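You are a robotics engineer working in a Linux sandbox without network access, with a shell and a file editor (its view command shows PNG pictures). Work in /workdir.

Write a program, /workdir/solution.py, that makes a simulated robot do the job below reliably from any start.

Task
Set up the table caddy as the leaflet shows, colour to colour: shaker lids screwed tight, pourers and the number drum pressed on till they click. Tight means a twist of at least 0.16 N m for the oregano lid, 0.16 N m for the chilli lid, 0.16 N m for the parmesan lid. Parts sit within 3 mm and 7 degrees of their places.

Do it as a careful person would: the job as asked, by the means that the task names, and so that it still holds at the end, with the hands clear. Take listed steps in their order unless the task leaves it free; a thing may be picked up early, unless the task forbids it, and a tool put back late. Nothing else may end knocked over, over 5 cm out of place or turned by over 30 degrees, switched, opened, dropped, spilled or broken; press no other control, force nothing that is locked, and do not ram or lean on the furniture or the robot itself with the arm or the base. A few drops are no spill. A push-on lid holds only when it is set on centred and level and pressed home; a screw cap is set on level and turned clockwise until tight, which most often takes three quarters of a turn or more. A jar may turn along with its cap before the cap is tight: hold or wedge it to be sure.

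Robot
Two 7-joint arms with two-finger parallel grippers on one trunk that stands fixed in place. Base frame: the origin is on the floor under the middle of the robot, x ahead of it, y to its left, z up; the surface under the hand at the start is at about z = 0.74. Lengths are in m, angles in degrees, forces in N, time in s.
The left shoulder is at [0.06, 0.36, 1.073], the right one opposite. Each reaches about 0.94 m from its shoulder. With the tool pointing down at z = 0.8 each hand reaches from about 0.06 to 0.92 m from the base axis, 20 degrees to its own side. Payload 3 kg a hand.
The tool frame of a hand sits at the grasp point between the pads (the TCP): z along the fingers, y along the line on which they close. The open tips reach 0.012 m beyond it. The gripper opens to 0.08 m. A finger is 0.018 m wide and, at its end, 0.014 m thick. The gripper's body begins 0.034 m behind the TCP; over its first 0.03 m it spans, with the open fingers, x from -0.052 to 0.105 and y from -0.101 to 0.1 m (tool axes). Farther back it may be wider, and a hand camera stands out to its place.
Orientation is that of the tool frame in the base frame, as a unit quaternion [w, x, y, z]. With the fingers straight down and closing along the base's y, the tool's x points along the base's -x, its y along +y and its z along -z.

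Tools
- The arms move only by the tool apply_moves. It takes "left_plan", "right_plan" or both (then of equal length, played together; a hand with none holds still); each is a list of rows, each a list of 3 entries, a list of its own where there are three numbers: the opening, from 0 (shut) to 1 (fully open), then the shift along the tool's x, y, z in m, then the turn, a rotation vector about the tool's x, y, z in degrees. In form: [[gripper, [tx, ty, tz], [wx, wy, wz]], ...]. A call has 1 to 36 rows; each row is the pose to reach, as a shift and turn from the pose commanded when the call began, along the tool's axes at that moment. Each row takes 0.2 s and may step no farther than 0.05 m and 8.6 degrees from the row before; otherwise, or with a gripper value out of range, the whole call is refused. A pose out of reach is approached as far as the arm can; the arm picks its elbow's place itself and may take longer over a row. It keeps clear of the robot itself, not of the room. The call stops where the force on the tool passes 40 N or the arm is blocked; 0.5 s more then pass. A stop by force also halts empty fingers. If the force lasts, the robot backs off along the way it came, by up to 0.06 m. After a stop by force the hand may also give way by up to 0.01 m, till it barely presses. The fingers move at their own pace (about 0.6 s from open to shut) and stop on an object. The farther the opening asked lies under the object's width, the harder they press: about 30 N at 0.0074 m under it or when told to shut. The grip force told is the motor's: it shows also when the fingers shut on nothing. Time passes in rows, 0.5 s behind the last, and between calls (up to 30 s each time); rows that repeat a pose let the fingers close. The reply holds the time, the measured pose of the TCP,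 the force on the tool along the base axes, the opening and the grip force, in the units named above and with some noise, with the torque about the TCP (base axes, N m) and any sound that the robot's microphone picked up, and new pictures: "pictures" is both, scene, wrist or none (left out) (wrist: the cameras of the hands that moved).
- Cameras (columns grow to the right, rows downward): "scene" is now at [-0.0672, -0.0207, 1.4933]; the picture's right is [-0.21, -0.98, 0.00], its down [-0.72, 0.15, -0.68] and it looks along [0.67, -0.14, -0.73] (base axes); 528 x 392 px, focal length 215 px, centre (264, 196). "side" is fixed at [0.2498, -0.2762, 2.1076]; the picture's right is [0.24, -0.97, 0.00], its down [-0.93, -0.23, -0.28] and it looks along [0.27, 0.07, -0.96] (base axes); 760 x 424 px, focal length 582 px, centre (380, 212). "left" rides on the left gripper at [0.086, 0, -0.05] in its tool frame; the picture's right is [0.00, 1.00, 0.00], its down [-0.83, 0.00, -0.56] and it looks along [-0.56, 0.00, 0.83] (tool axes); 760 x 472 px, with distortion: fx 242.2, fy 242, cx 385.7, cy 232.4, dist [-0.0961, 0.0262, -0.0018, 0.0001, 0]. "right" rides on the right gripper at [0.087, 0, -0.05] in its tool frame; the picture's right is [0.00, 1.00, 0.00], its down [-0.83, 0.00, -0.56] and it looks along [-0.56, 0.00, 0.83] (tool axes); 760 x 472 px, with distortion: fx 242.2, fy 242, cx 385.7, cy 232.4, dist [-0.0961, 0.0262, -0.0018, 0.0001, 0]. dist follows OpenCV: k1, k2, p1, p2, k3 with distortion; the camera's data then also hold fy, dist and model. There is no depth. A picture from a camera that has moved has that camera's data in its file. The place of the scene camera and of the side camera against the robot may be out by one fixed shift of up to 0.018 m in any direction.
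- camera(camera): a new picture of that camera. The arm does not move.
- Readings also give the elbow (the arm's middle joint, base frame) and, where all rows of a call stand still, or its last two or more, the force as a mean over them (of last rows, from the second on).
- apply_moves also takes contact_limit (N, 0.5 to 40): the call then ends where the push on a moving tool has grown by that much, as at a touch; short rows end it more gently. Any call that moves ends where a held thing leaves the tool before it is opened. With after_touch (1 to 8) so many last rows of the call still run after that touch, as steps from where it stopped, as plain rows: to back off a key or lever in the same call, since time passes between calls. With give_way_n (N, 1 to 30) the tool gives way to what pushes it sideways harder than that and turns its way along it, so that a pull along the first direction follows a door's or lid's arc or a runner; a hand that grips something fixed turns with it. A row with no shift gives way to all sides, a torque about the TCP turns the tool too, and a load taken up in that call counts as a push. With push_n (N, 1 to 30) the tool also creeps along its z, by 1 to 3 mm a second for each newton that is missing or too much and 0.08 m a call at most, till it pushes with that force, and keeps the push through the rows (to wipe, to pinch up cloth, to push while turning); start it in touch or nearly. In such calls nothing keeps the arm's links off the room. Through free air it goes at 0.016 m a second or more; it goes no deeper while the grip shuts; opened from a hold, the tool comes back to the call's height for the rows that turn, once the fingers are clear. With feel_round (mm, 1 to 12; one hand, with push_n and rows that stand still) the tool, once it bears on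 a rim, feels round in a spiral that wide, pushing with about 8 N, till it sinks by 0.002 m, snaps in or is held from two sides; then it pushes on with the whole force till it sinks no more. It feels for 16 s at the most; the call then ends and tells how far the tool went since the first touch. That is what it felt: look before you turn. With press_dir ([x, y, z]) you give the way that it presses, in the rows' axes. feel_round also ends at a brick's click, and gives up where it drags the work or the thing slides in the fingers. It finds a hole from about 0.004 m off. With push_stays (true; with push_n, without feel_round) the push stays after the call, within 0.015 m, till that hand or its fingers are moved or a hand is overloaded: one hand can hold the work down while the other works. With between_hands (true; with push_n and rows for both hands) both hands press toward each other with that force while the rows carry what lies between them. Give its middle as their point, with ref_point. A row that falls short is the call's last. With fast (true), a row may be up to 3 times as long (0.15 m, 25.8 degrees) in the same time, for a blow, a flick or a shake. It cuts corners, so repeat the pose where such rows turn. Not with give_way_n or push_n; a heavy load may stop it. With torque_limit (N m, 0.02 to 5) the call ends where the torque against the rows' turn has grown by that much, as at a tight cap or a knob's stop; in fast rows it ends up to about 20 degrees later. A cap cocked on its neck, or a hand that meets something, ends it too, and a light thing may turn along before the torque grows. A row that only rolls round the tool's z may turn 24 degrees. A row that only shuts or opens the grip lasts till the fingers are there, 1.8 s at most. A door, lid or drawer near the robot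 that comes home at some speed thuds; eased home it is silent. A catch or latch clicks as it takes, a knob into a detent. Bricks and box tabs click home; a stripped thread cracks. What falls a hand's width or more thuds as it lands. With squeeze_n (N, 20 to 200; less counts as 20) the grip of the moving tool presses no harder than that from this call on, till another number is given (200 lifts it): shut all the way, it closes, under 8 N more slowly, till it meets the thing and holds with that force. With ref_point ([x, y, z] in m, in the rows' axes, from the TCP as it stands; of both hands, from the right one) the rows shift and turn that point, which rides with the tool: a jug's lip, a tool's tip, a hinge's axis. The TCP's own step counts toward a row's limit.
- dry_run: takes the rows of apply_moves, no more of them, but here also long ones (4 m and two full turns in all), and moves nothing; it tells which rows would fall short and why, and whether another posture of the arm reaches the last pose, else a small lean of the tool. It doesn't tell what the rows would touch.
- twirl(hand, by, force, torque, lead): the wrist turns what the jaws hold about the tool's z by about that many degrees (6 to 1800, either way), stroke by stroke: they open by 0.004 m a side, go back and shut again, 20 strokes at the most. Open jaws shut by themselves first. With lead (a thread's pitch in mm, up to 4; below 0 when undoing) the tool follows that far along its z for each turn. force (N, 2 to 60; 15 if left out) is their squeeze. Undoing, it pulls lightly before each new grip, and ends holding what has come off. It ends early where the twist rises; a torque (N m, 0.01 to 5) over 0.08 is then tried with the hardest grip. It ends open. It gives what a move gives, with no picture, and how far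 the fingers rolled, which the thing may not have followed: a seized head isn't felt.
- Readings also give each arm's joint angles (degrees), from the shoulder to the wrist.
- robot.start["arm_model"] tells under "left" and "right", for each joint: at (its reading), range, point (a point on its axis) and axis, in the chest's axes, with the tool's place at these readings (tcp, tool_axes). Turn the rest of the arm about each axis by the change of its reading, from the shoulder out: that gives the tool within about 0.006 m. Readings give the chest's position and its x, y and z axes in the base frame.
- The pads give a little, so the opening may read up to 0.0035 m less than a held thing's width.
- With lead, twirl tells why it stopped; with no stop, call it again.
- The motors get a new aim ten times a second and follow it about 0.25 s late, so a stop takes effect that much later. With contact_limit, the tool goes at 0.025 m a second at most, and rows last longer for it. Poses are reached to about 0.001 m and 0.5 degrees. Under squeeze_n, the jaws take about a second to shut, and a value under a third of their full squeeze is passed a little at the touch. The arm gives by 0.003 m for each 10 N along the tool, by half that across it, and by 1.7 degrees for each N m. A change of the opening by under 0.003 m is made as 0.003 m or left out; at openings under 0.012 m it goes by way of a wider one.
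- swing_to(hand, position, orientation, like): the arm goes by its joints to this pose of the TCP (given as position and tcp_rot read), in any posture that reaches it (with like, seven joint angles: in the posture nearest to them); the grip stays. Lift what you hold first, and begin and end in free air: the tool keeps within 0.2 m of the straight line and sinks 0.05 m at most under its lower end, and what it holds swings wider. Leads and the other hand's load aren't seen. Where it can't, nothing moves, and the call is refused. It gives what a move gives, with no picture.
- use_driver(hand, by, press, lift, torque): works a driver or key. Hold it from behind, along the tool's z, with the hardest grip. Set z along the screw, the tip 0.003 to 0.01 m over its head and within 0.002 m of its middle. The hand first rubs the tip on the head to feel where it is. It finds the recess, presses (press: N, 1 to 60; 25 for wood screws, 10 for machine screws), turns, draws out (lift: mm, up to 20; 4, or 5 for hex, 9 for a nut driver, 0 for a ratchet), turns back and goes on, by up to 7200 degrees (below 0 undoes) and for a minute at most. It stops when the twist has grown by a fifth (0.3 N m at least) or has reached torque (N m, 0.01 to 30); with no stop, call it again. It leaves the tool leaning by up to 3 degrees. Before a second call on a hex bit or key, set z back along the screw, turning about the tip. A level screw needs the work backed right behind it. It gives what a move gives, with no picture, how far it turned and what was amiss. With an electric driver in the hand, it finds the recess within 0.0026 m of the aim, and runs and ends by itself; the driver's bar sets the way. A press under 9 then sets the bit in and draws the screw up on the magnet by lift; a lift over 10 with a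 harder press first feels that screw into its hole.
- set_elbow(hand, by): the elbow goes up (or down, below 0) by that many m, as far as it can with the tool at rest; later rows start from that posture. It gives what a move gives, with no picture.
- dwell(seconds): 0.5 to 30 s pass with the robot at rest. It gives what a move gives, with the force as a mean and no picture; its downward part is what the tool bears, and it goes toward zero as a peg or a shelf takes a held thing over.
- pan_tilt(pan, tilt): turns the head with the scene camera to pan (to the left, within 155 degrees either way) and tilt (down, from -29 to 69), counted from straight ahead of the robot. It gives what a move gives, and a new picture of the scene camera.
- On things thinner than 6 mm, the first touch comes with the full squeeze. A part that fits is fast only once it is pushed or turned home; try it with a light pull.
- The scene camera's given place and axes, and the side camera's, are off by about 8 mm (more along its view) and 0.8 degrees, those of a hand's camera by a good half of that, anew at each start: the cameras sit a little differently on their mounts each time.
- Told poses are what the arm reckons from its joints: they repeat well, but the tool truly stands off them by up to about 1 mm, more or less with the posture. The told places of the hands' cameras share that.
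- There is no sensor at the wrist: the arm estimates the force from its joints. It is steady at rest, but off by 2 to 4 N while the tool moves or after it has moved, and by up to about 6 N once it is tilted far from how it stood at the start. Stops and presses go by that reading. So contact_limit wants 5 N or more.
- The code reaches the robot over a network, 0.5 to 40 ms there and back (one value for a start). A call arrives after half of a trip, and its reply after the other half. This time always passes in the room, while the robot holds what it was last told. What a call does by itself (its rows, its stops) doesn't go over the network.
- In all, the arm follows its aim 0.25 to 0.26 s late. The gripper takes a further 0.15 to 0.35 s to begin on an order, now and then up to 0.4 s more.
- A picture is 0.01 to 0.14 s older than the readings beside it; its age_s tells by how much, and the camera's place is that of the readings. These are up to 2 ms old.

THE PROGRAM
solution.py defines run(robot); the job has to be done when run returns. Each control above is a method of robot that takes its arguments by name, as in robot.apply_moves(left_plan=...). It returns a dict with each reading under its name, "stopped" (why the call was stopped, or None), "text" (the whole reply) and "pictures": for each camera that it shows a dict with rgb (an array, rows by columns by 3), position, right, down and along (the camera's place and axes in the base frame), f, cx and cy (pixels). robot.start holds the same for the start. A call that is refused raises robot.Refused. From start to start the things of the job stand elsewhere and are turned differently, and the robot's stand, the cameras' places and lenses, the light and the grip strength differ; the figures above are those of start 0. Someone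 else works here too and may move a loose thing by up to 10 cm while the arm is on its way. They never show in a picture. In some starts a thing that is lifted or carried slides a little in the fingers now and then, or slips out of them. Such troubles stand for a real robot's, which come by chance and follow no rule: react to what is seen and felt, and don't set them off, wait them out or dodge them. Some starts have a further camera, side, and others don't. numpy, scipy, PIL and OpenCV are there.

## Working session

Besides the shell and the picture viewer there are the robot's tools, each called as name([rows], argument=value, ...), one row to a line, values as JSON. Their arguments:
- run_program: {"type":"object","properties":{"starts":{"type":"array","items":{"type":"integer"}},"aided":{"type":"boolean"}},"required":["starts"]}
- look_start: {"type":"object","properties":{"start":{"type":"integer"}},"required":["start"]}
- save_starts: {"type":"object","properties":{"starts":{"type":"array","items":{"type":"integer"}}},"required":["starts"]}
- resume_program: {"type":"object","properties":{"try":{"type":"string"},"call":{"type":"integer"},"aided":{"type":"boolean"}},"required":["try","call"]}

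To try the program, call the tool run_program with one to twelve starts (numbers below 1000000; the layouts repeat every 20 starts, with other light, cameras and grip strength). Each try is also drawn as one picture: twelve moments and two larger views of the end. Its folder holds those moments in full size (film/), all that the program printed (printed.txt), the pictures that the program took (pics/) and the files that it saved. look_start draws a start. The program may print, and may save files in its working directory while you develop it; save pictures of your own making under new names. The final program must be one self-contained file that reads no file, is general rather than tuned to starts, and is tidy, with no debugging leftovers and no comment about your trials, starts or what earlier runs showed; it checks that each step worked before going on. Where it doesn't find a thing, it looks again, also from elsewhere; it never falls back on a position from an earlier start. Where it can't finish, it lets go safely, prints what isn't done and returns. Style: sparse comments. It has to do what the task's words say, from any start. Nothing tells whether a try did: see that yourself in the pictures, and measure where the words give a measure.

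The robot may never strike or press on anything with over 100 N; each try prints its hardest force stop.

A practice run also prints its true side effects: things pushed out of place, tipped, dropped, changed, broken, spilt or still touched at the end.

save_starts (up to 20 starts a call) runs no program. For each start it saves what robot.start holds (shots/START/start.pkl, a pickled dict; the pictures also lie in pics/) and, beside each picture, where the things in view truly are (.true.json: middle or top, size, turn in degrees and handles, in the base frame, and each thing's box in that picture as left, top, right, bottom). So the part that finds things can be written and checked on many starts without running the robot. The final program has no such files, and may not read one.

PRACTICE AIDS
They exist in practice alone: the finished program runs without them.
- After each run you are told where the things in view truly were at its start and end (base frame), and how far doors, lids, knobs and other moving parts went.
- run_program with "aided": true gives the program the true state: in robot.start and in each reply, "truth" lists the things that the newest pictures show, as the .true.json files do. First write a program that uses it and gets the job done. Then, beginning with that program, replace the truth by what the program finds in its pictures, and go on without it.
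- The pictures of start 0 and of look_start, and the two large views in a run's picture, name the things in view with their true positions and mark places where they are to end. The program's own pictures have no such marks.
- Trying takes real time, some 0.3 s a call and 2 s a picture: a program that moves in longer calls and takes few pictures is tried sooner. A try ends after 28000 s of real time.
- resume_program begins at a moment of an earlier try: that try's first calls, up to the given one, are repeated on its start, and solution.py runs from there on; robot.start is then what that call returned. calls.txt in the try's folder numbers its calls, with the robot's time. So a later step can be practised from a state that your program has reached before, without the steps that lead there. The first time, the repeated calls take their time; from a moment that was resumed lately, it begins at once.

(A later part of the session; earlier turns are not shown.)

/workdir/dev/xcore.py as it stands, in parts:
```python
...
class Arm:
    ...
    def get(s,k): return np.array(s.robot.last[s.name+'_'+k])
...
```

```bash
cd /workdir; ls; ls dev runs v | head -120; cat dev/cam.py; cat dev/kin.py
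```

```text
dev
exp1.py
lib0.py
pics
runs
shots
solution.py
start0
v
dev:
cam.py
kin.py
x2.py
x3.py
xcore.py

runs:
002_start4
003_start4
004_start0
005_start12
005_start17
006_start17
007_start17
008_start17
009_start17
010_start17
011_start17

v:
a.png
b.png
side0.png
side1.png
import numpy as np, cv2, pickle
from scipy.spatial.transform import Rotation as Rot
def rz(a): return Rot.from_euler('z',a,degrees=True).as_matrix()
def qmat(q): return Rot.from_quat([q[1],q[2],q[3],q[0]]).as_matrix()
class View:
    def __init__(s,pic,corr=np.zeros(6)):
        s.rgb=pic['rgb']; s.f=pic['f']; s.fy=pic.get('fy',pic['f']); s.c=np.array([pic['cx'],pic['cy']])
        s.k=np.array(pic.get('dist',np.zeros(5)),float)
        s.p0=np.array(pic['position'],float); R=np.array([pic['right'],pic['down'],pic['along']],float).T
        u,_,vt=np.linalg.svd(R); s.R0=u@vt; s.set(corr)
    def set(s,corr):
        s.p=s.p0+s.R0@corr[:3]; s.R=s.R0@Rot.from_rotvec(corr[3:6]).as_matrix()
    def proj(s,P):
        q=(np.asarray(P)-s.p)@s.R; z=np.maximum(q[...,2],1e-3); x=q[...,0]/z; y=q[...,1]/z
        k1,k2,p1,p2,k3=s.k; r=x*x+y*y; a=1+r*(k1+r*(k2+r*k3))
        return np.stack([s.f*(x*a+2*p1*x*y+p2*(r+2*x*x))+s.c[0], s.fy*(y*a+p1*(r+2*y*y)+2*p2*x*y)+s.c[1]],-1)
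    def sample(s,P,img=None):
        uv=s.proj(P).astype(np.float32)
        return cv2.remap(s.rgb if img is None else img,uv[...,0],uv[...,1],cv2.INTER_CUBIC)
from scipy.ndimage import map_coordinates, gaussian_filter1d
def edges(v,chan,P,N,reach,sign=1,minstep=6):
    """P 3D points, N 3D directions to the side where chan is higher. Returns ok, uv, n"""
    a=v.proj(P[:,0]); t=v.proj(P[:,0]+P[:,1]*1e-4)-a; t/=np.linalg.norm(t,axis=1,keepdims=True)+1e-12
    n=np.stack([-t[:,1],t[:,0]],1); n*=np.sign(((v.proj(P[:,0]+N*1e-4)-a)*n).sum(1))[:,None]
    s=np.arange(-reach-2,reach+2.01,0.5)
    pr=0
    for o in (-1,0,1):
        q=a[:,None]+s[None,:,None]*n[:,None]+o*t[:,None]
        pr=pr+map_coordinates(chan,[q[...,1],q[...,0]],order=1,mode='nearest')/3
    g=gaussian_filter1d(pr,1.5,axis=1,order=1)*2
    k=g[:,4:-4].argmax(1)+4; i=np.arange(len(a))
    y0,y1,y2=g[i,k-1],g[i,k],g[i,k+1]
    d=s[k]+0.25*(y0-y2)/np.minimum(y0-2*y1+y2,-1e-6)
    h,w=chan.shape
    ok=(y1>minstep)&(k>4)&(k<len(s)-5)&(a[:,0]>8)&(a[:,0]<w-8)&(a[:,1]>8)&(a[:,1]<h-25)
    return ok,a+d[:,None]*n,n
import numpy as np
from scipy.spatial.transform import Rotation as Rot
DOWN=np.diag([-1.,1.,-1.])
def rz(a): return Rot.from_euler('z',a,degrees=True).as_matrix()
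def ry(a): return Rot.from_euler('y',a,degrees=True).as_matrix()
class Kin:
    def __init__(s,start,name):
        m=start['arm_model'][name]
        s.q0=np.radians(m['at']); s.lim=np.radians(m['range'])
        s.pt=np.array(m['point'])+start['chest position']; s.ax=np.array(m['axis']); s.ax/=np.linalg.norm(s.ax,axis=1,keepdims=True)
        s.tcp=np.array(m['tcp'])+start['chest position']; s.R=Rot.from_matrix(np.array(m['tool_axes']).T).as_matrix()
        s.K=np.array([np.cross(np.eye(3),a) for a in s.ax]); s.K2=s.K@s.K
    def fk(s,q):
        n=len(q); R=np.broadcast_to(np.eye(3),(n,3,3)); t=np.zeros((n,3)); pts=[]; axs=[]
        for j in range(7):
            pts.append(R@s.pt[j]+t); axs.append(R@s.ax[j]); d=(q[:,j]-s.q0[j])[:,None,None]
            R=R@(np.eye(3)+np.sin(d)*s.K[j]+(1-np.cos(d))*s.K2[j]); t=pts[-1]-R@s.pt[j]
        return R@s.tcp+t,R@s.R,np.stack(pts,1),np.stack(axs,1)
    def ik(s,p,R,q,iters=40,margin=3):
        q=np.array(q); lo,hi=s.lim[:,0]+np.radians(margin),s.lim[:,1]-np.radians(margin)
        for i in range(iters):
            a,A,pts,axs=s.fk(q)
            e=np.hstack([p-a,0.3*Rot.from_matrix(R@A.transpose(0,2,1)).as_rotvec()])
            J=np.concatenate([np.cross(axs,a[:,None]-pts),0.3*axs],2).transpose(0,2,1)
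            for k in range(2):
                dq=(J.transpose(0,2,1)@np.linalg.solve(J@J.transpose(0,2,1)+2e-4*np.eye(6),e[...,None]))[...,0]
                J=J*~(((q<=lo+1e-6)&(dq<0))|((q>=hi-1e-6)&(dq>0)))[:,None]
            q=np.clip(q+dq*np.minimum(1,0.4/(abs(dq).max(1,keepdims=True)+1e-9)),lo,hi)
        return q,np.linalg.norm(e,axis=1)
```

```bash
cd /workdir; cat dev/xcore.py; cat dev/x2.py; cat dev/x3.py; cat /tmp/feas.py
```

```text
import numpy as np, cv2, pickle, time
from scipy.spatial.transform import Rotation as Rot
np.set_printoptions(precision=4,suppress=True,linewidth=200)
LOG=[]
class Rec:
    def __init__(s,robot): s.robot=robot; s.start=robot.start; s.Refused=robot.Refused; s.last=robot.start
    def __getattr__(s,n):
        def f(**kw):
            t=time.time(); r=getattr(s.robot,n)(**kw); LOG.append((n,kw,r,time.time()-t))
            if 'left_position' in r: s.last=r
            return r
        return f
def save(): pickle.dump(LOG,open('log.pkl','wb'))
class Arm:
    def __init__(s,robot,name):
        s.robot=robot; s.name=name; s.kin=Kin(robot.start,name); s.g=1.0; s.sync()
        s.home=np.radians([20,-10,0,125,0,65,20] if name=='left' else [20,-10,0,125,0,65,20])
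    def get(s,k): return np.array(s.robot.last[s.name+'_'+k])
    def sync(s): s.p=s.get('position'); s.R=qmat(s.get('tcp_rot'))
    def go(s,p=None,R=None,g=None,step=0.04,astep=8,hold=0,**kw):
        p=s.p if p is None else np.array(p,float); R=s.R if R is None else R; g=s.g if g is None else g
        while True:
            d=s.R.T@(p-s.p); w=Rot.from_matrix(s.R.T@R).as_rotvec(degrees=True)
            n=int(max(1,np.ceil(np.linalg.norm(d)/step),np.ceil(np.linalg.norm(w)/astep)))
            m=min(n,36-hold)
            rows=[[g,list(d*i/n),list(w*i/n)] for i in range(1,m+1)]
            rows+=[rows[-1]]*hold
            r=s.robot.apply_moves(**{s.name+'_plan':rows},**kw); s.g=g
            if r['stopped'] or 'out of reach' in r['text']:
                s.sync(); break
            s.p=s.p+s.R@(d*m/n); s.R=s.R@Rot.from_rotvec(w*m/n,degrees=True).as_matrix()
            if 'push_n' in kw: s.sync()
            if m==n: break
        return r
    def fine(s,p,R=None,**kw):
        R=s.R if R is None else R
        r=s.go(p,R,hold=1,**kw); e=p-s.get('position'); E=R@qmat(s.get('tcp_rot')).T
        print('  fine err',e*1000,Rot.from_matrix(E).as_rotvec(degrees=True),end='')
        r=s.go(s.p+e,E@s.R,hold=1); print(' ->',(p-s.get('position'))*1000,Rot.from_matrix(R@qmat(s.get('tcp_rot')).T).as_rotvec(degrees=True))
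    def swing(s,p,R):
        q0=np.tile(s.home,(3,1)); q0[:,6]+=[0,-2,2]
        q,e=s.kin.ik(np.array(p),np.tile(R,(3,1,1)),q0); k=np.argmin((e>5e-4)*100+abs(q[:,6]+0.8)); x=Rot.from_matrix(R).as_quat()
        r=s.robot.swing_to(hand=s.name,position=list(p),orientation=[x[3],*x[:3]],like=list(np.degrees(q[k])))
        print('swing',np.degrees(q[k]).round(0),s.get('joint angles').round(0),(s.get('position')-p)*1000); s.p=np.array(p,float); s.R=R
    def show(s,tag='',names=()):
        r=s.robot.last; T={t['name']:t for t in r.get('truth',[])}
        extra=[l for l in r['text'].split('\n') if not l.startswith(('left_','right_','chest','head','time_s','left joints','right joints','pictures'))]
        print(f"[{len(LOG)}] {tag} t={r['time_s']} p={s.get('position')} dev={((s.get('position')-s.p)*1000).round(1)} F={r.get(s.name+'_mean force',s.get('contact_force'))} M={s.get('moment')} w={s.get('gripper_width')} g={s.get('grip_force')}",[(T[n]['centre'],T[n]['yaw'],T[n]['tilt']) for n in names if n in T],extra)
def tool(az,tilt,flip=0): return rz(az)@ry(-tilt)@rz(180*flip)@DOWN
def lookpose(tgt,az,tilt,dist):
    Rt=tool(az,tilt); return np.array(tgt)-Rt@np.array([-0.56,0,0.83])*dist-Rt@np.array([0.087,0,-0.05]),Rt
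WELLS=np.array([[-.098,.048,.02465],[.098,.048,.02465],[-.098,-.048,.02267],[-.033,-.048,.02267],[.033,-.048,.02267],[.098,-.048,.01668]])
RECTS=np.array([[0,0.006,.0103,.0103],[0,.056,.05144,.01644],[0,0,.135,.084]])
def caddy_model():
    P=[];T=[];N=[];K=[]
    for x,y,r in WELLS:
        a=np.linspace(0,2*np.pi,40,endpoint=False); c,s=np.cos(a),np.sin(a)
        P.append(np.stack([x+r*c,y+r*s,0*a],1));T.append(np.stack([-s,c,0*a],1));N.append(np.stack([c,s,0*a],1));K+=[0]*40
    for j,(x,y,a,b) in enumerate(RECTS):
        for n in ([1,0],[-1,0],[0,1],[0,-1]):
            n=np.array(n+[0.]); t=np.array([-n[1],n[0],0]); L=abs(t@[a,b,0])-0.002; u=np.linspace(-L,L,max(6,int(L/0.003)))
            P.append(np.array([x,y,0])+n*[a,b,0]+u[:,None]*t);T.append(np.tile(t,(len(u),1)));N.append(np.tile(n,(len(u),1)));K+=[j//2]*len(u)
    return np.vstack(P),np.vstack(T),np.vstack(N),np.array(K)
def fit_caddy(pics,x,free=np.r_[0,1,2,4:10],reaches=(14,8,4,2,2)):
    from scipy.optimize import least_squares
    V=[View(p) for p in pics]; P0,T0,N0,K=caddy_model(); x=np.array(x,float)
    def world(x): R=rz(x[2]); return P0@R.T+[x[0],x[1],x[3]],T0@R.T,N0@R.T
    for reach in reaches:
        obs=[]
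        for v in V:
            v.set(x[4:10]); P,T,N=world(x); im=v.rgb.astype(np.float32)
            ok0,u0,n0=edges(v,im[...,0],np.stack([P,T],1),N,reach,minstep=5)
            ok1,u1,n1=edges(v,im[...,2]-im[...,0],np.stack([P,T],1),N,reach,minstep=8)
            obs.append((np.where(K==0,ok0,ok1&(((P-v.p)*N).sum(1)>0)),np.where(K[:,None]==0,u0,u1),n0))
        def res(y):
            z=x.copy(); z[free]=y; P,T,N=world(z); out=[]
            for v,(ok,u,n) in zip(V,obs):
                v.set(z[4:10]); out.append(((v.proj(P[ok])-u[ok])*n[ok]).sum(1))
            return np.concatenate(out)
        s=least_squares(res,x[free],loss='cauchy',f_scale=max(0.3,reach/6),x_scale='jac'); x[free]=s.x
    print('caddy',len(s.fun),np.median(abs(s.fun)).round(3),x[:4],x[4:7]*1000,np.degrees(x[7:10]))
    return x
def run(robot):
    robot=Rec(robot)
    try: main(robot)
    finally: save()
def main(robot):
    T={t['name']:t for t in robot.start['truth']}
    L=Arm(robot,'left'); R=Arm(robot,'right')
    c=np.array(T['table caddy']['centre']); X={}
    for A,B,sg in((R,L,-1),(L,R,1)):
        B.swing([0.4,-sg*0.42,1.1],DOWN); pics=[]
        for i,(az,tilt,d) in enumerate([(-sg*30,-15,0.24),(-sg*100,-10,0.25),(sg*40,0,0.26),(-sg*30,15,0.3)]):
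            p,Rt=lookpose(c,az,tilt,d)
            if i==0: A.swing(p+[0,0,0.08],Rt)
            pics.append(A.go(p,Rt,hold=2,pictures='wrist')['pictures'][A.name]); A.show('cal')
        X[A.name]=fit_caddy(pics,np.r_[c[:2],T['table caddy']['yaw'],0.766,np.zeros(6)])
    x=X['left']; well=rz(x[2])@[-.098,-.048,0]+[x[0],x[1],0]
    s=np.array(T['oregano shaker']['centre']); nm=['oregano shaker','oregano lid']
    Rt=tool(0,0)
    L.go([s[0],s[1],0.95],Rt); L.go([s[0],s[1],0.86],hold=2,pictures='wrist'); L.fine(np.array([s[0],s[1],0.80]),step=0.02)
    L.go(g=0,hold=3); L.show('grip',nm)
    L.go([s[0],s[1],0.93],step=0.02,hold=2,pictures='wrist'); L.show('lift',nm)
    L.go([well[0],well[1],0.93]); L.fine(np.array([well[0],well[1],0.832]),step=0.02); L.go(pictures='wrist'); L.show('hover',nm)
    L.go(L.p-[0,0,0.010],step=0.002,hold=2); L.show('probe',nm)
    L.go(L.p-[0,0,0.022],step=0.002,hold=2,contact_limit=8); L.show('down',nm)
    L.go(push_n=10,feel_round=3,hold=2); L.show('feel',nm)
    L.go(g=0.75,hold=3); L.go(L.p+[0,0,0.05],pictures='wrist',hold=1); L.go(L.p+[0,0,0.1]); L.show('released',nm)
    L.swing([0.4,0.42,1.1],DOWN)
    x=X['right']; well=rz(x[2])@[-.098,-.048,0]+[x[0],x[1],0]
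    s=np.array(T['oregano lid']['centre']); Rt=tool(30,30)
    R.swing([s[0],s[1],0.95],Rt); R.go([s[0],s[1],0.80],hold=2,pictures='wrist'); R.fine(np.array([s[0],s[1],0.757]),step=0.02)
    R.go(g=0,hold=3); R.show('grip',nm)
    R.go([s[0],s[1],0.95],step=0.02,hold=2,pictures='wrist'); R.show('lift',nm)
    R.go([well[0],well[1],0.95],tool(30,30)); R.fine(np.array([well[0],well[1],0.845]),step=0.02); R.go(pictures='both'); R.show('hover',nm)
    for i in range(9):
        R.go(R.p-[0,0,0.002],step=0.001,hold=2); R.show('down',nm)
        if (R.get('position')-R.p)[2]>0.002: break
    print(X,R.p,R.R)
def run(robot):
    robot=Rec(robot)
    try: main(robot)
    finally: save()
def brief(R,tag,n=8):
    r=R.robot.last
    extra=[l for l in r['text'].split('\n') if not l.startswith(('left_','right_','chest','head','time_s','left joints','right joints','pictures'))]
    M=[];Ml=[];F=[]
    for i in range(n):
        r=R.robot.dwell(seconds=0.5); M.append(R.get('moment')); Ml.append(r['left_moment']); F.append(r.get('right_mean force',R.get('contact_force')))
    T={t['name']:t for t in r['truth']}; a,b,c=T['oregano shaker'],T['oregano lid'],T['table caddy']
    print(len(LOG),tag,'F',np.mean(F,0).round(1),'M',np.mean(M,0)[2].round(3),np.mean(Ml,0)[2].round(3),'sh',a['yaw'],a['tilt'],'lid',b['yaw'],b['centre'][2],'rel',(b['yaw']-a['yaw']-126)%-360,[e[:70] for e in extra])
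def main(robot):
    R=Arm(robot,'right'); L=Arm(robot,'left'); R.g=0
    R.R=tool(-30,30); z=R.get('position')[2]+0.0003
    R.p=np.array([0.5165,0.092,R.get('position')[2]-0.0082])
    R.go([0.5165,0.092,z],step=0.003); R.go(g=0.8,hold=1); R.go(R.p+[0,0,0.025]); R.go(g=0.36,hold=2)
    c=np.array([0.516,0.0922,0.829+0.0149])
    def stroke(a0,a1,d,tag,**kw):
        R.go(c+[0,0,0.004],tool(a0,30)); R.go(c-[0,0,d],step=0.003,hold=1); f=R.robot.last.get('right_mean force'); dev=(R.get('position')-c)*1000
        R.go(R=tool(a1,30),astep=8,hold=1,**kw); brief(R,tag+' '+str(f)+str(dev.round(1)),1); print('   ',((R.get('position')-c)*1000).round(1),R.get('gripper_width'),[t['centre'] for t in robot.last['truth'] if t['name']=='table caddy'])
        R.go(c+[0,0,0.004],step=0.006)
    stroke(-30,30,0.007,'undo')
    stroke(30,-30,0.005,'d5')
    stroke(30,-30,0.008,'d8')
    stroke(30,-30,0.011,'d11')
    stroke(30,-30,0.013,'d13')
    stroke(-30,30,0.013,'undo13')
    R.go(c+[0,0,0.002],tool(30,30))
    R.go(hold=6,push_n=30,press_dir=list(R.R.T@[0,0,-1])); brief(R,'pushn',1); R.R=tool(30,30); R.show()
    R.go(R=tool(-30,30),astep=5,hold=1,push_n=30,press_dir=list(R.R.T@[0,0,-1])); brief(R,'pushn turn',1); R.show()
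    R.go(R.p+[0,0,0.03],hold=2); R.show()
import sys; sys.path.insert(0,'dev')
from kin import *
import pickle,json,glob
def cyl(x,y,r,z0,z1):
    n=max(6,int(2*np.pi*r/0.004)); a=np.linspace(0,2*np.pi,n,endpoint=False)
    return np.array([[x+r*np.cos(t),y+r*np.sin(t),z] for t in a for z in np.linspace(z0,z1,max(2,int((z1-z0)/0.005)))])
F=0.746
base=[cyl(0,.006,.021,F+.13,F+.172),cyl(0,.006,.014,F+.02,F+.13)]
for x in(-.098,.098): base+=[cyl(x,.048,.024,F+.02,F+.095),cyl(x,.048,.018,F+.095,F+.11),cyl(x,.048,.015,F+.11,F+.142),cyl(x,.048,.003,F+.142,F+.175)]
base+=[cyl(x,.056,.015,F+.06,F+.085) for x in(-.04,-.02,0,.02,.04)]
def boxes(w):
    B=[[-.021,.021,-.102,.1,-.05,-.034],[-.024,.024,-.103,.1,-.125,-.05],[-.03,.03,-.04,.04,-.11,-.07],[-.052,-.028,-.017,.017,-.085,-.048],[.07,.107,-.015,.015,-.075,-.035],[.02,.08,-.006,.006,-.09,-.055],[-.045,.045,-.045,.085,-.26,-.105]]
    for s in(1,-1):
        B+=[[-.009,.009,*sorted([s*w/2,s*(w/2+.014)]),-.006,.012],[-.0105,.0105,*sorted([s*w/2,s*(w/2+.026)]),-.034,-.006]]
    B=np.array(B); return (B[:,::2]+B[:,1::2])/2,(B[:,1::2]-B[:,::2])/2
def clear(P,p,R,w):
    c,h=boxes(w); q=abs(((P-p)@R)[:,None]-c)-h
    return (np.linalg.norm(np.maximum(q,0),axis=2)+np.minimum(q.max(2),0)).min(0)
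psis=np.arange(-90,91,5); thetas=[15,20,25,30,35,45,55]
SX=[-.098,-.033,.033]; ok={}
for i,x in enumerate(SX):
    P=np.vstack(base+[cyl(xx,-.048,.0225,F+.03,F+.080) for xx in SX if xx!=x])
    for th in thetas:
      for flip in (0,1):
        c=np.array([clear(P,np.array([x,-.048,F+.080]),rz(90+ps)@ry(-th)@rz(180*flip)@DOWN,0.05) for ps in psis])
        ok[i,th,flip]=(c[:,:7].min(1)>0.004)&(c[:,7:].min(1)>-0.001)
        print(i,th,flip,''.join('#' if o else '.' for o in ok[i,th,flip]))
def longest(m):
    best=cur=0
    for o in m: cur=cur+1 if o else 0; best=max(best,cur)
    return max(0,best-1)*5
for s in range(20):
    st=pickle.load(open(f'shots/{s}/start.pkl','rb'))
    c=[t for f in glob.glob(f'shots/{s}/pics/*.true.json') for t in json.load(open(f))['things'] if t['name']=='table caddy'][0]
    line=f"{s} {c['centre'][:2]} {c['yaw']}: "
    for i,x in enumerate(SX):
        p=rz(c['yaw'])@[x,-.048,F+.08]+[*c['centre'][:2],0]; res=[]
        for h in('left','right'):
            K=Kin(st,h); keys=[(th,f) for th in thetas for f in(0,1)]
            Rs=np.array([rz(c['yaw']+90+ps)@ry(-th)@rz(180*f)@DOWN for th,f in keys for ps in psis])
            good=np.zeros(len(Rs),bool)
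            for dq in(0,-2.5):
                q0=np.tile(K.q0,(len(Rs),1)); q0[:,6]+=dq
                q,e=K.ik(p,Rs,q0); good|=(e<5e-4)&(q[:,3]>np.radians(35))
            good=good.reshape(len(keys),-1)
            res+=[(longest(g&ok[i,th,f]),h[0],th,f) for (th,f),g in zip(keys,good)]
        line+=str(max(res,key=lambda r:(r[0],-r[2])))
    print(line)
```

```bash
cd /workdir; python3 - <<'E'
from PIL import Image
ims=[Image.open(f'shots/{s}/pics/000_side.png') if False else None for s in range(20)]
import glob
print(glob.glob('shots/0/pics/*'))
E
cat shots/0/pics/*side*.true.json | head -c 5000; ls runs/004_start0 runs/004_start0/pics | head -80
```

```text
['shots/0/pics/000_scene.png', 'shots/0/pics/000_left.json', 'shots/0/pics/000_left.png', 'shots/0/pics/000_side.true.json', 'shots/0/pics/000_scene.json', 'shots/0/pics/000_scene.true.json', 'shots/0/pics/000_right.true.json', 'shots/0/pics/000_right.png', 'shots/0/pics/000_left.true.json', 'shots/0/pics/000_side.json', 'shots/0/pics/000_right.json', 'shots/0/pics/000_side.png']
{"time_s": 0.0, "things": [{"name": "table caddy", "centre": [0.584, -0.182, 0.753], "size": [0.27, 0.168, 0.026], "yaw": -99.0, "tilt": 0, "foot_top_z": [0.74, 0.766], "box": [315, 178, 421, 284]}, {"name": "oil cruet", "centre": [0.568, 0.109, 0.805], "size": [0.048, 0.048, 0.13], "yaw": 157.0, "tilt": 0, "foot_top_z": [0.74, 0.87]}, {"name": "vinegar cruet", "centre": [0.794, -0.301, 0.805], "size": [0.048, 0.048, 0.13], "yaw": -23.0, "tilt": 0, "foot_top_z": [0.74, 0.87], "box": [437, 139, 460, 171]}, {"name": "oregano shaker", "centre": [0.685, 0.039, 0.778], "size": [0.044, 0.044, 0.076], "yaw": -34.0, "tilt": 0, "foot_top_z": [0.74, 0.816], "box": [293, 155, 313, 181]}, {"name": "chilli shaker", "centre": [0.765, 0.007, 0.778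], "size": [0.044, 0.044, 0.076], "yaw": 69.0, "tilt": 0, "foot_top_z": [0.74, 0.816], "box": [314, 128, 334, 155]}, {"name": "parmesan shaker", "centre": [0.434, 0.059, 0.778], "size": [0.044, 0.044, 0.076], "yaw": -84.0, "tilt": 0, "foot_top_z": [0.74, 0.816], "box": [253, 253, 277, 276]}, {"name": "toothpick dispenser", "centre": [0.749, -0.122, 0.776], "size": [0.032, 0.032, 0.072], "yaw": -136.0, "tilt": 0, "foot_top_z": [0.74, 0.812], "box": [366, 147, 380, 170]}, {"name": "napkin bundle", "centre": [0.456, -0.531, 0.782], "size": [0.1, 0.03, 0.085], "yaw": -94.0, "tilt": 0, "foot_top_z": [0.74, 0.825], "box": [492, 300, 546, 330]}, {"name": "number post", "centre": [0.437, -0.089, 0.75], "size": [0.02, 0.02, 0.142], "yaw": 86.0, "tilt": 90, "foot_top_z": [0.74, 0.76], "box": [297, 266, 356, 292]}, {"name": "oil pourer", "centre": [0.681, 0.172, 0.755], "size": [0.03, 0.03, 0.052], "yaw": 168.0, "tilt": 90, "foot_top_z": [0.74, 0.77], "box": [247, 149, 262, 170]}, {"name": "vinegar pourer", "centre": [0.389, -0.374, 0.755], "size": [0.03, 0.03, 0.052], "yaw": -28.0, "tilt": 90, "foot_top_z": [0.74, 0.77], "box": [430, 320, 450, 342]}, {"name": "oregano lid", "centre": [0.565, -0.465, 0.748], "size": [0.045, 0.045, 0.016], "yaw": 34.0, "tilt": 0, "foot_top_z": [0.74, 0.756], "box": [491, 257, 505, 275]}, {"name": "chilli lid", "centre": [0.811, -0.468, 0.748], "size": [0.045, 0.045, 0.016], "yaw": -29.0, "tilt": 0, "foot_top_z": [0.74, 0.756], "box": [505, 162, 524, 181]}, {"name": "parmesan lid", "centre": [0.427, -0.21, 0.748], "size": [0.045, 0.045, 0.016], "yaw": -134.0, "tilt": 0, "foot_top_z": [0.74, 0.756], "box": [366, 289, 371, 305]}, {"name": "number drum", "centre": [0.441, 0.19, 0.76], "size": [0.042, 0.042, 0.04], "yaw": 125.0, "tilt": 0, "foot_top_z":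 [0.74, 0.78], "box": [216, 243, 225, 260]}]}runs/004_start0:
calls.txt
film
film.png
log.pkl
pics
printed.txt
solution.py

runs/004_start0/pics:
000_left.json
000_left.png
000_right.json
000_right.png
000_scene.json
000_scene.png
000_side.json
000_side.png
004_right.json
004_right.png
007_right.json
007_right.png
010_right.json
010_right.png
013_right.json
013_right.png
017_right.json
017_right.png
018_right.json
018_right.png
019_right.json
019_right.png
021_right.json
021_right.png
022_right.json
022_right.png
023_right.json
023_right.png
027_left.json
027_left.png
029_left.json
029_left.png
033_right.json
033_right.png
034_right.json
034_right.png
038_left.json
038_left.png
040_left.json
040_left.png
043_left.json
043_left.png
045_left.json
045_left.png
048_left.json
048_left.png
050_left.json
050_left.png
053_right.json
053_right.png
055_right.json
055_right.png
058_right.json
058_right.png
060_right.json
060_right.png
064_right.json
064_right.png
065_right.json
065_right.png
069_left.json
069_left.png
071_left.json
071_left.png
075_right.json
075_right.png
076_right.json
076_right.png
080_right.json
080_right.png
```

View /workdir/start0/pics/000_side.png

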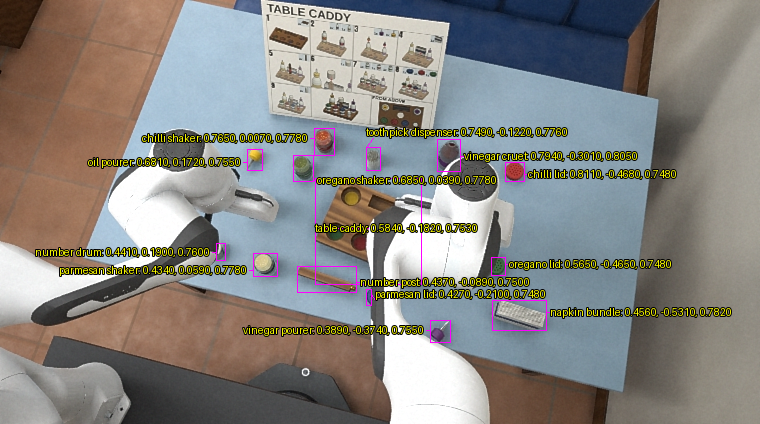

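View /workdir/start0/pics/000_scene.png

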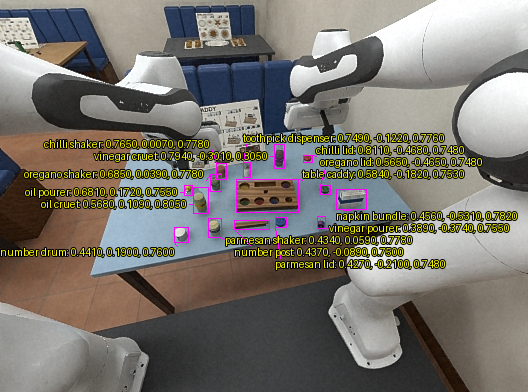

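```bash
cd /workdir; python3 - <<'E'
import pickle,numpy as np,cv2
L=pickle.load(open('runs/004_start0/log.pkl','rb'))
ims=[]
for i,(tag,h,r) in enumerate(L):
    if r.get('pictures'): 
        for k,p in r['pictures'].items():
            print(i,tag,h,k,np.round(p['position'],3)); ims.append((tag,p['rgb']))
def sheet(ims,name,cols=2):
    while len(ims)%cols: ims.append(np.zeros_like(ims[0]))
    cv2.imwrite(name,np.vstack([np.hstack(ims[i:i+cols]) for i in range(0,len(ims),cols)])[...,::-1])
w=[im for t,im in ims if im.shape[0]==472]
sheet(w[0:6],'v/a.png'); sheet(w[11:17],'v/b.png'); sheet(w[17:23],'v/c.png')
E
```

```text
0 hand0 right right [ 0.501 -0.201  1.15 ]
1 hand90 right right [ 0.501 -0.201  1.15 ]
2 hand-90 right right [ 0.501 -0.201  1.15 ]
3 hand45 right right [ 0.501 -0.201  1.15 ]
4 caddy right right [ 0.585 -0.183  0.953]
5 caddy right right [ 0.462 -0.182  0.936]
6 caddy right right [ 0.585 -0.182  0.953]
7 caddy right right [ 0.584 -0.305  0.936]
8 caddy right right [ 0.539 -0.228  0.943]
9 caddy right right [ 0.535 -0.132  0.962]
10 oil cruet left left [0.554 0.11  1.009]
11 oil cruet left left [0.375 0.11  0.973]
12 vinegar cruet right right [ 0.706 -0.319  1.035]
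13 vinegar cruet right right [ 0.532 -0.32   0.983]
14 oregano shaker left left [0.649 0.066 0.998]
15 oregano shaker left left [0.491 0.066 0.933]
16 chilli shaker left left [0.659 0.044 1.013]
17 chilli shaker left left [0.513 0.044 0.927]
18 parmesan shaker left left [0.334 0.096 0.951]
19 parmesan shaker left left [0.188 0.094 0.863]
20 toothpick dispenser right right [ 0.666 -0.14   1.008]
21 toothpick dispenser right right [ 0.513 -0.14   0.933]
22 napkin bundle right right [ 0.373 -0.549  0.982]
23 napkin bundle right right [ 0.216 -0.549  0.915]
24 number post right right [ 0.352 -0.107  0.98 ]
25 number post right right [ 0.186 -0.108  0.909]
26 oil pourer left left [ 0.532 -0.132  0.852]
27 oil pourer left left [ 0.451 -0.132  0.787]
28 vinegar pourer right right [ 0.381 -0.373  0.987]
29 vinegar pourer right right [ 0.255 -0.373  0.941]
30 oregano lid right right [ 0.59  -0.464  0.95 ]
31 oregano lid right right [ 0.442 -0.464  0.911]
32 chilli lid right right [ 0.693 -0.465  0.952]
33 chilli lid right right [ 0.556 -0.466  0.886]
34 parmesan lid right right [ 0.309 -0.208  0.935]
35 parmesan lid right right [ 0.199 -0.208  0.887]
36 number drum left left [0.432 0.19  0.987]
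37 number drum left left [0.283 0.191 0.928]
```

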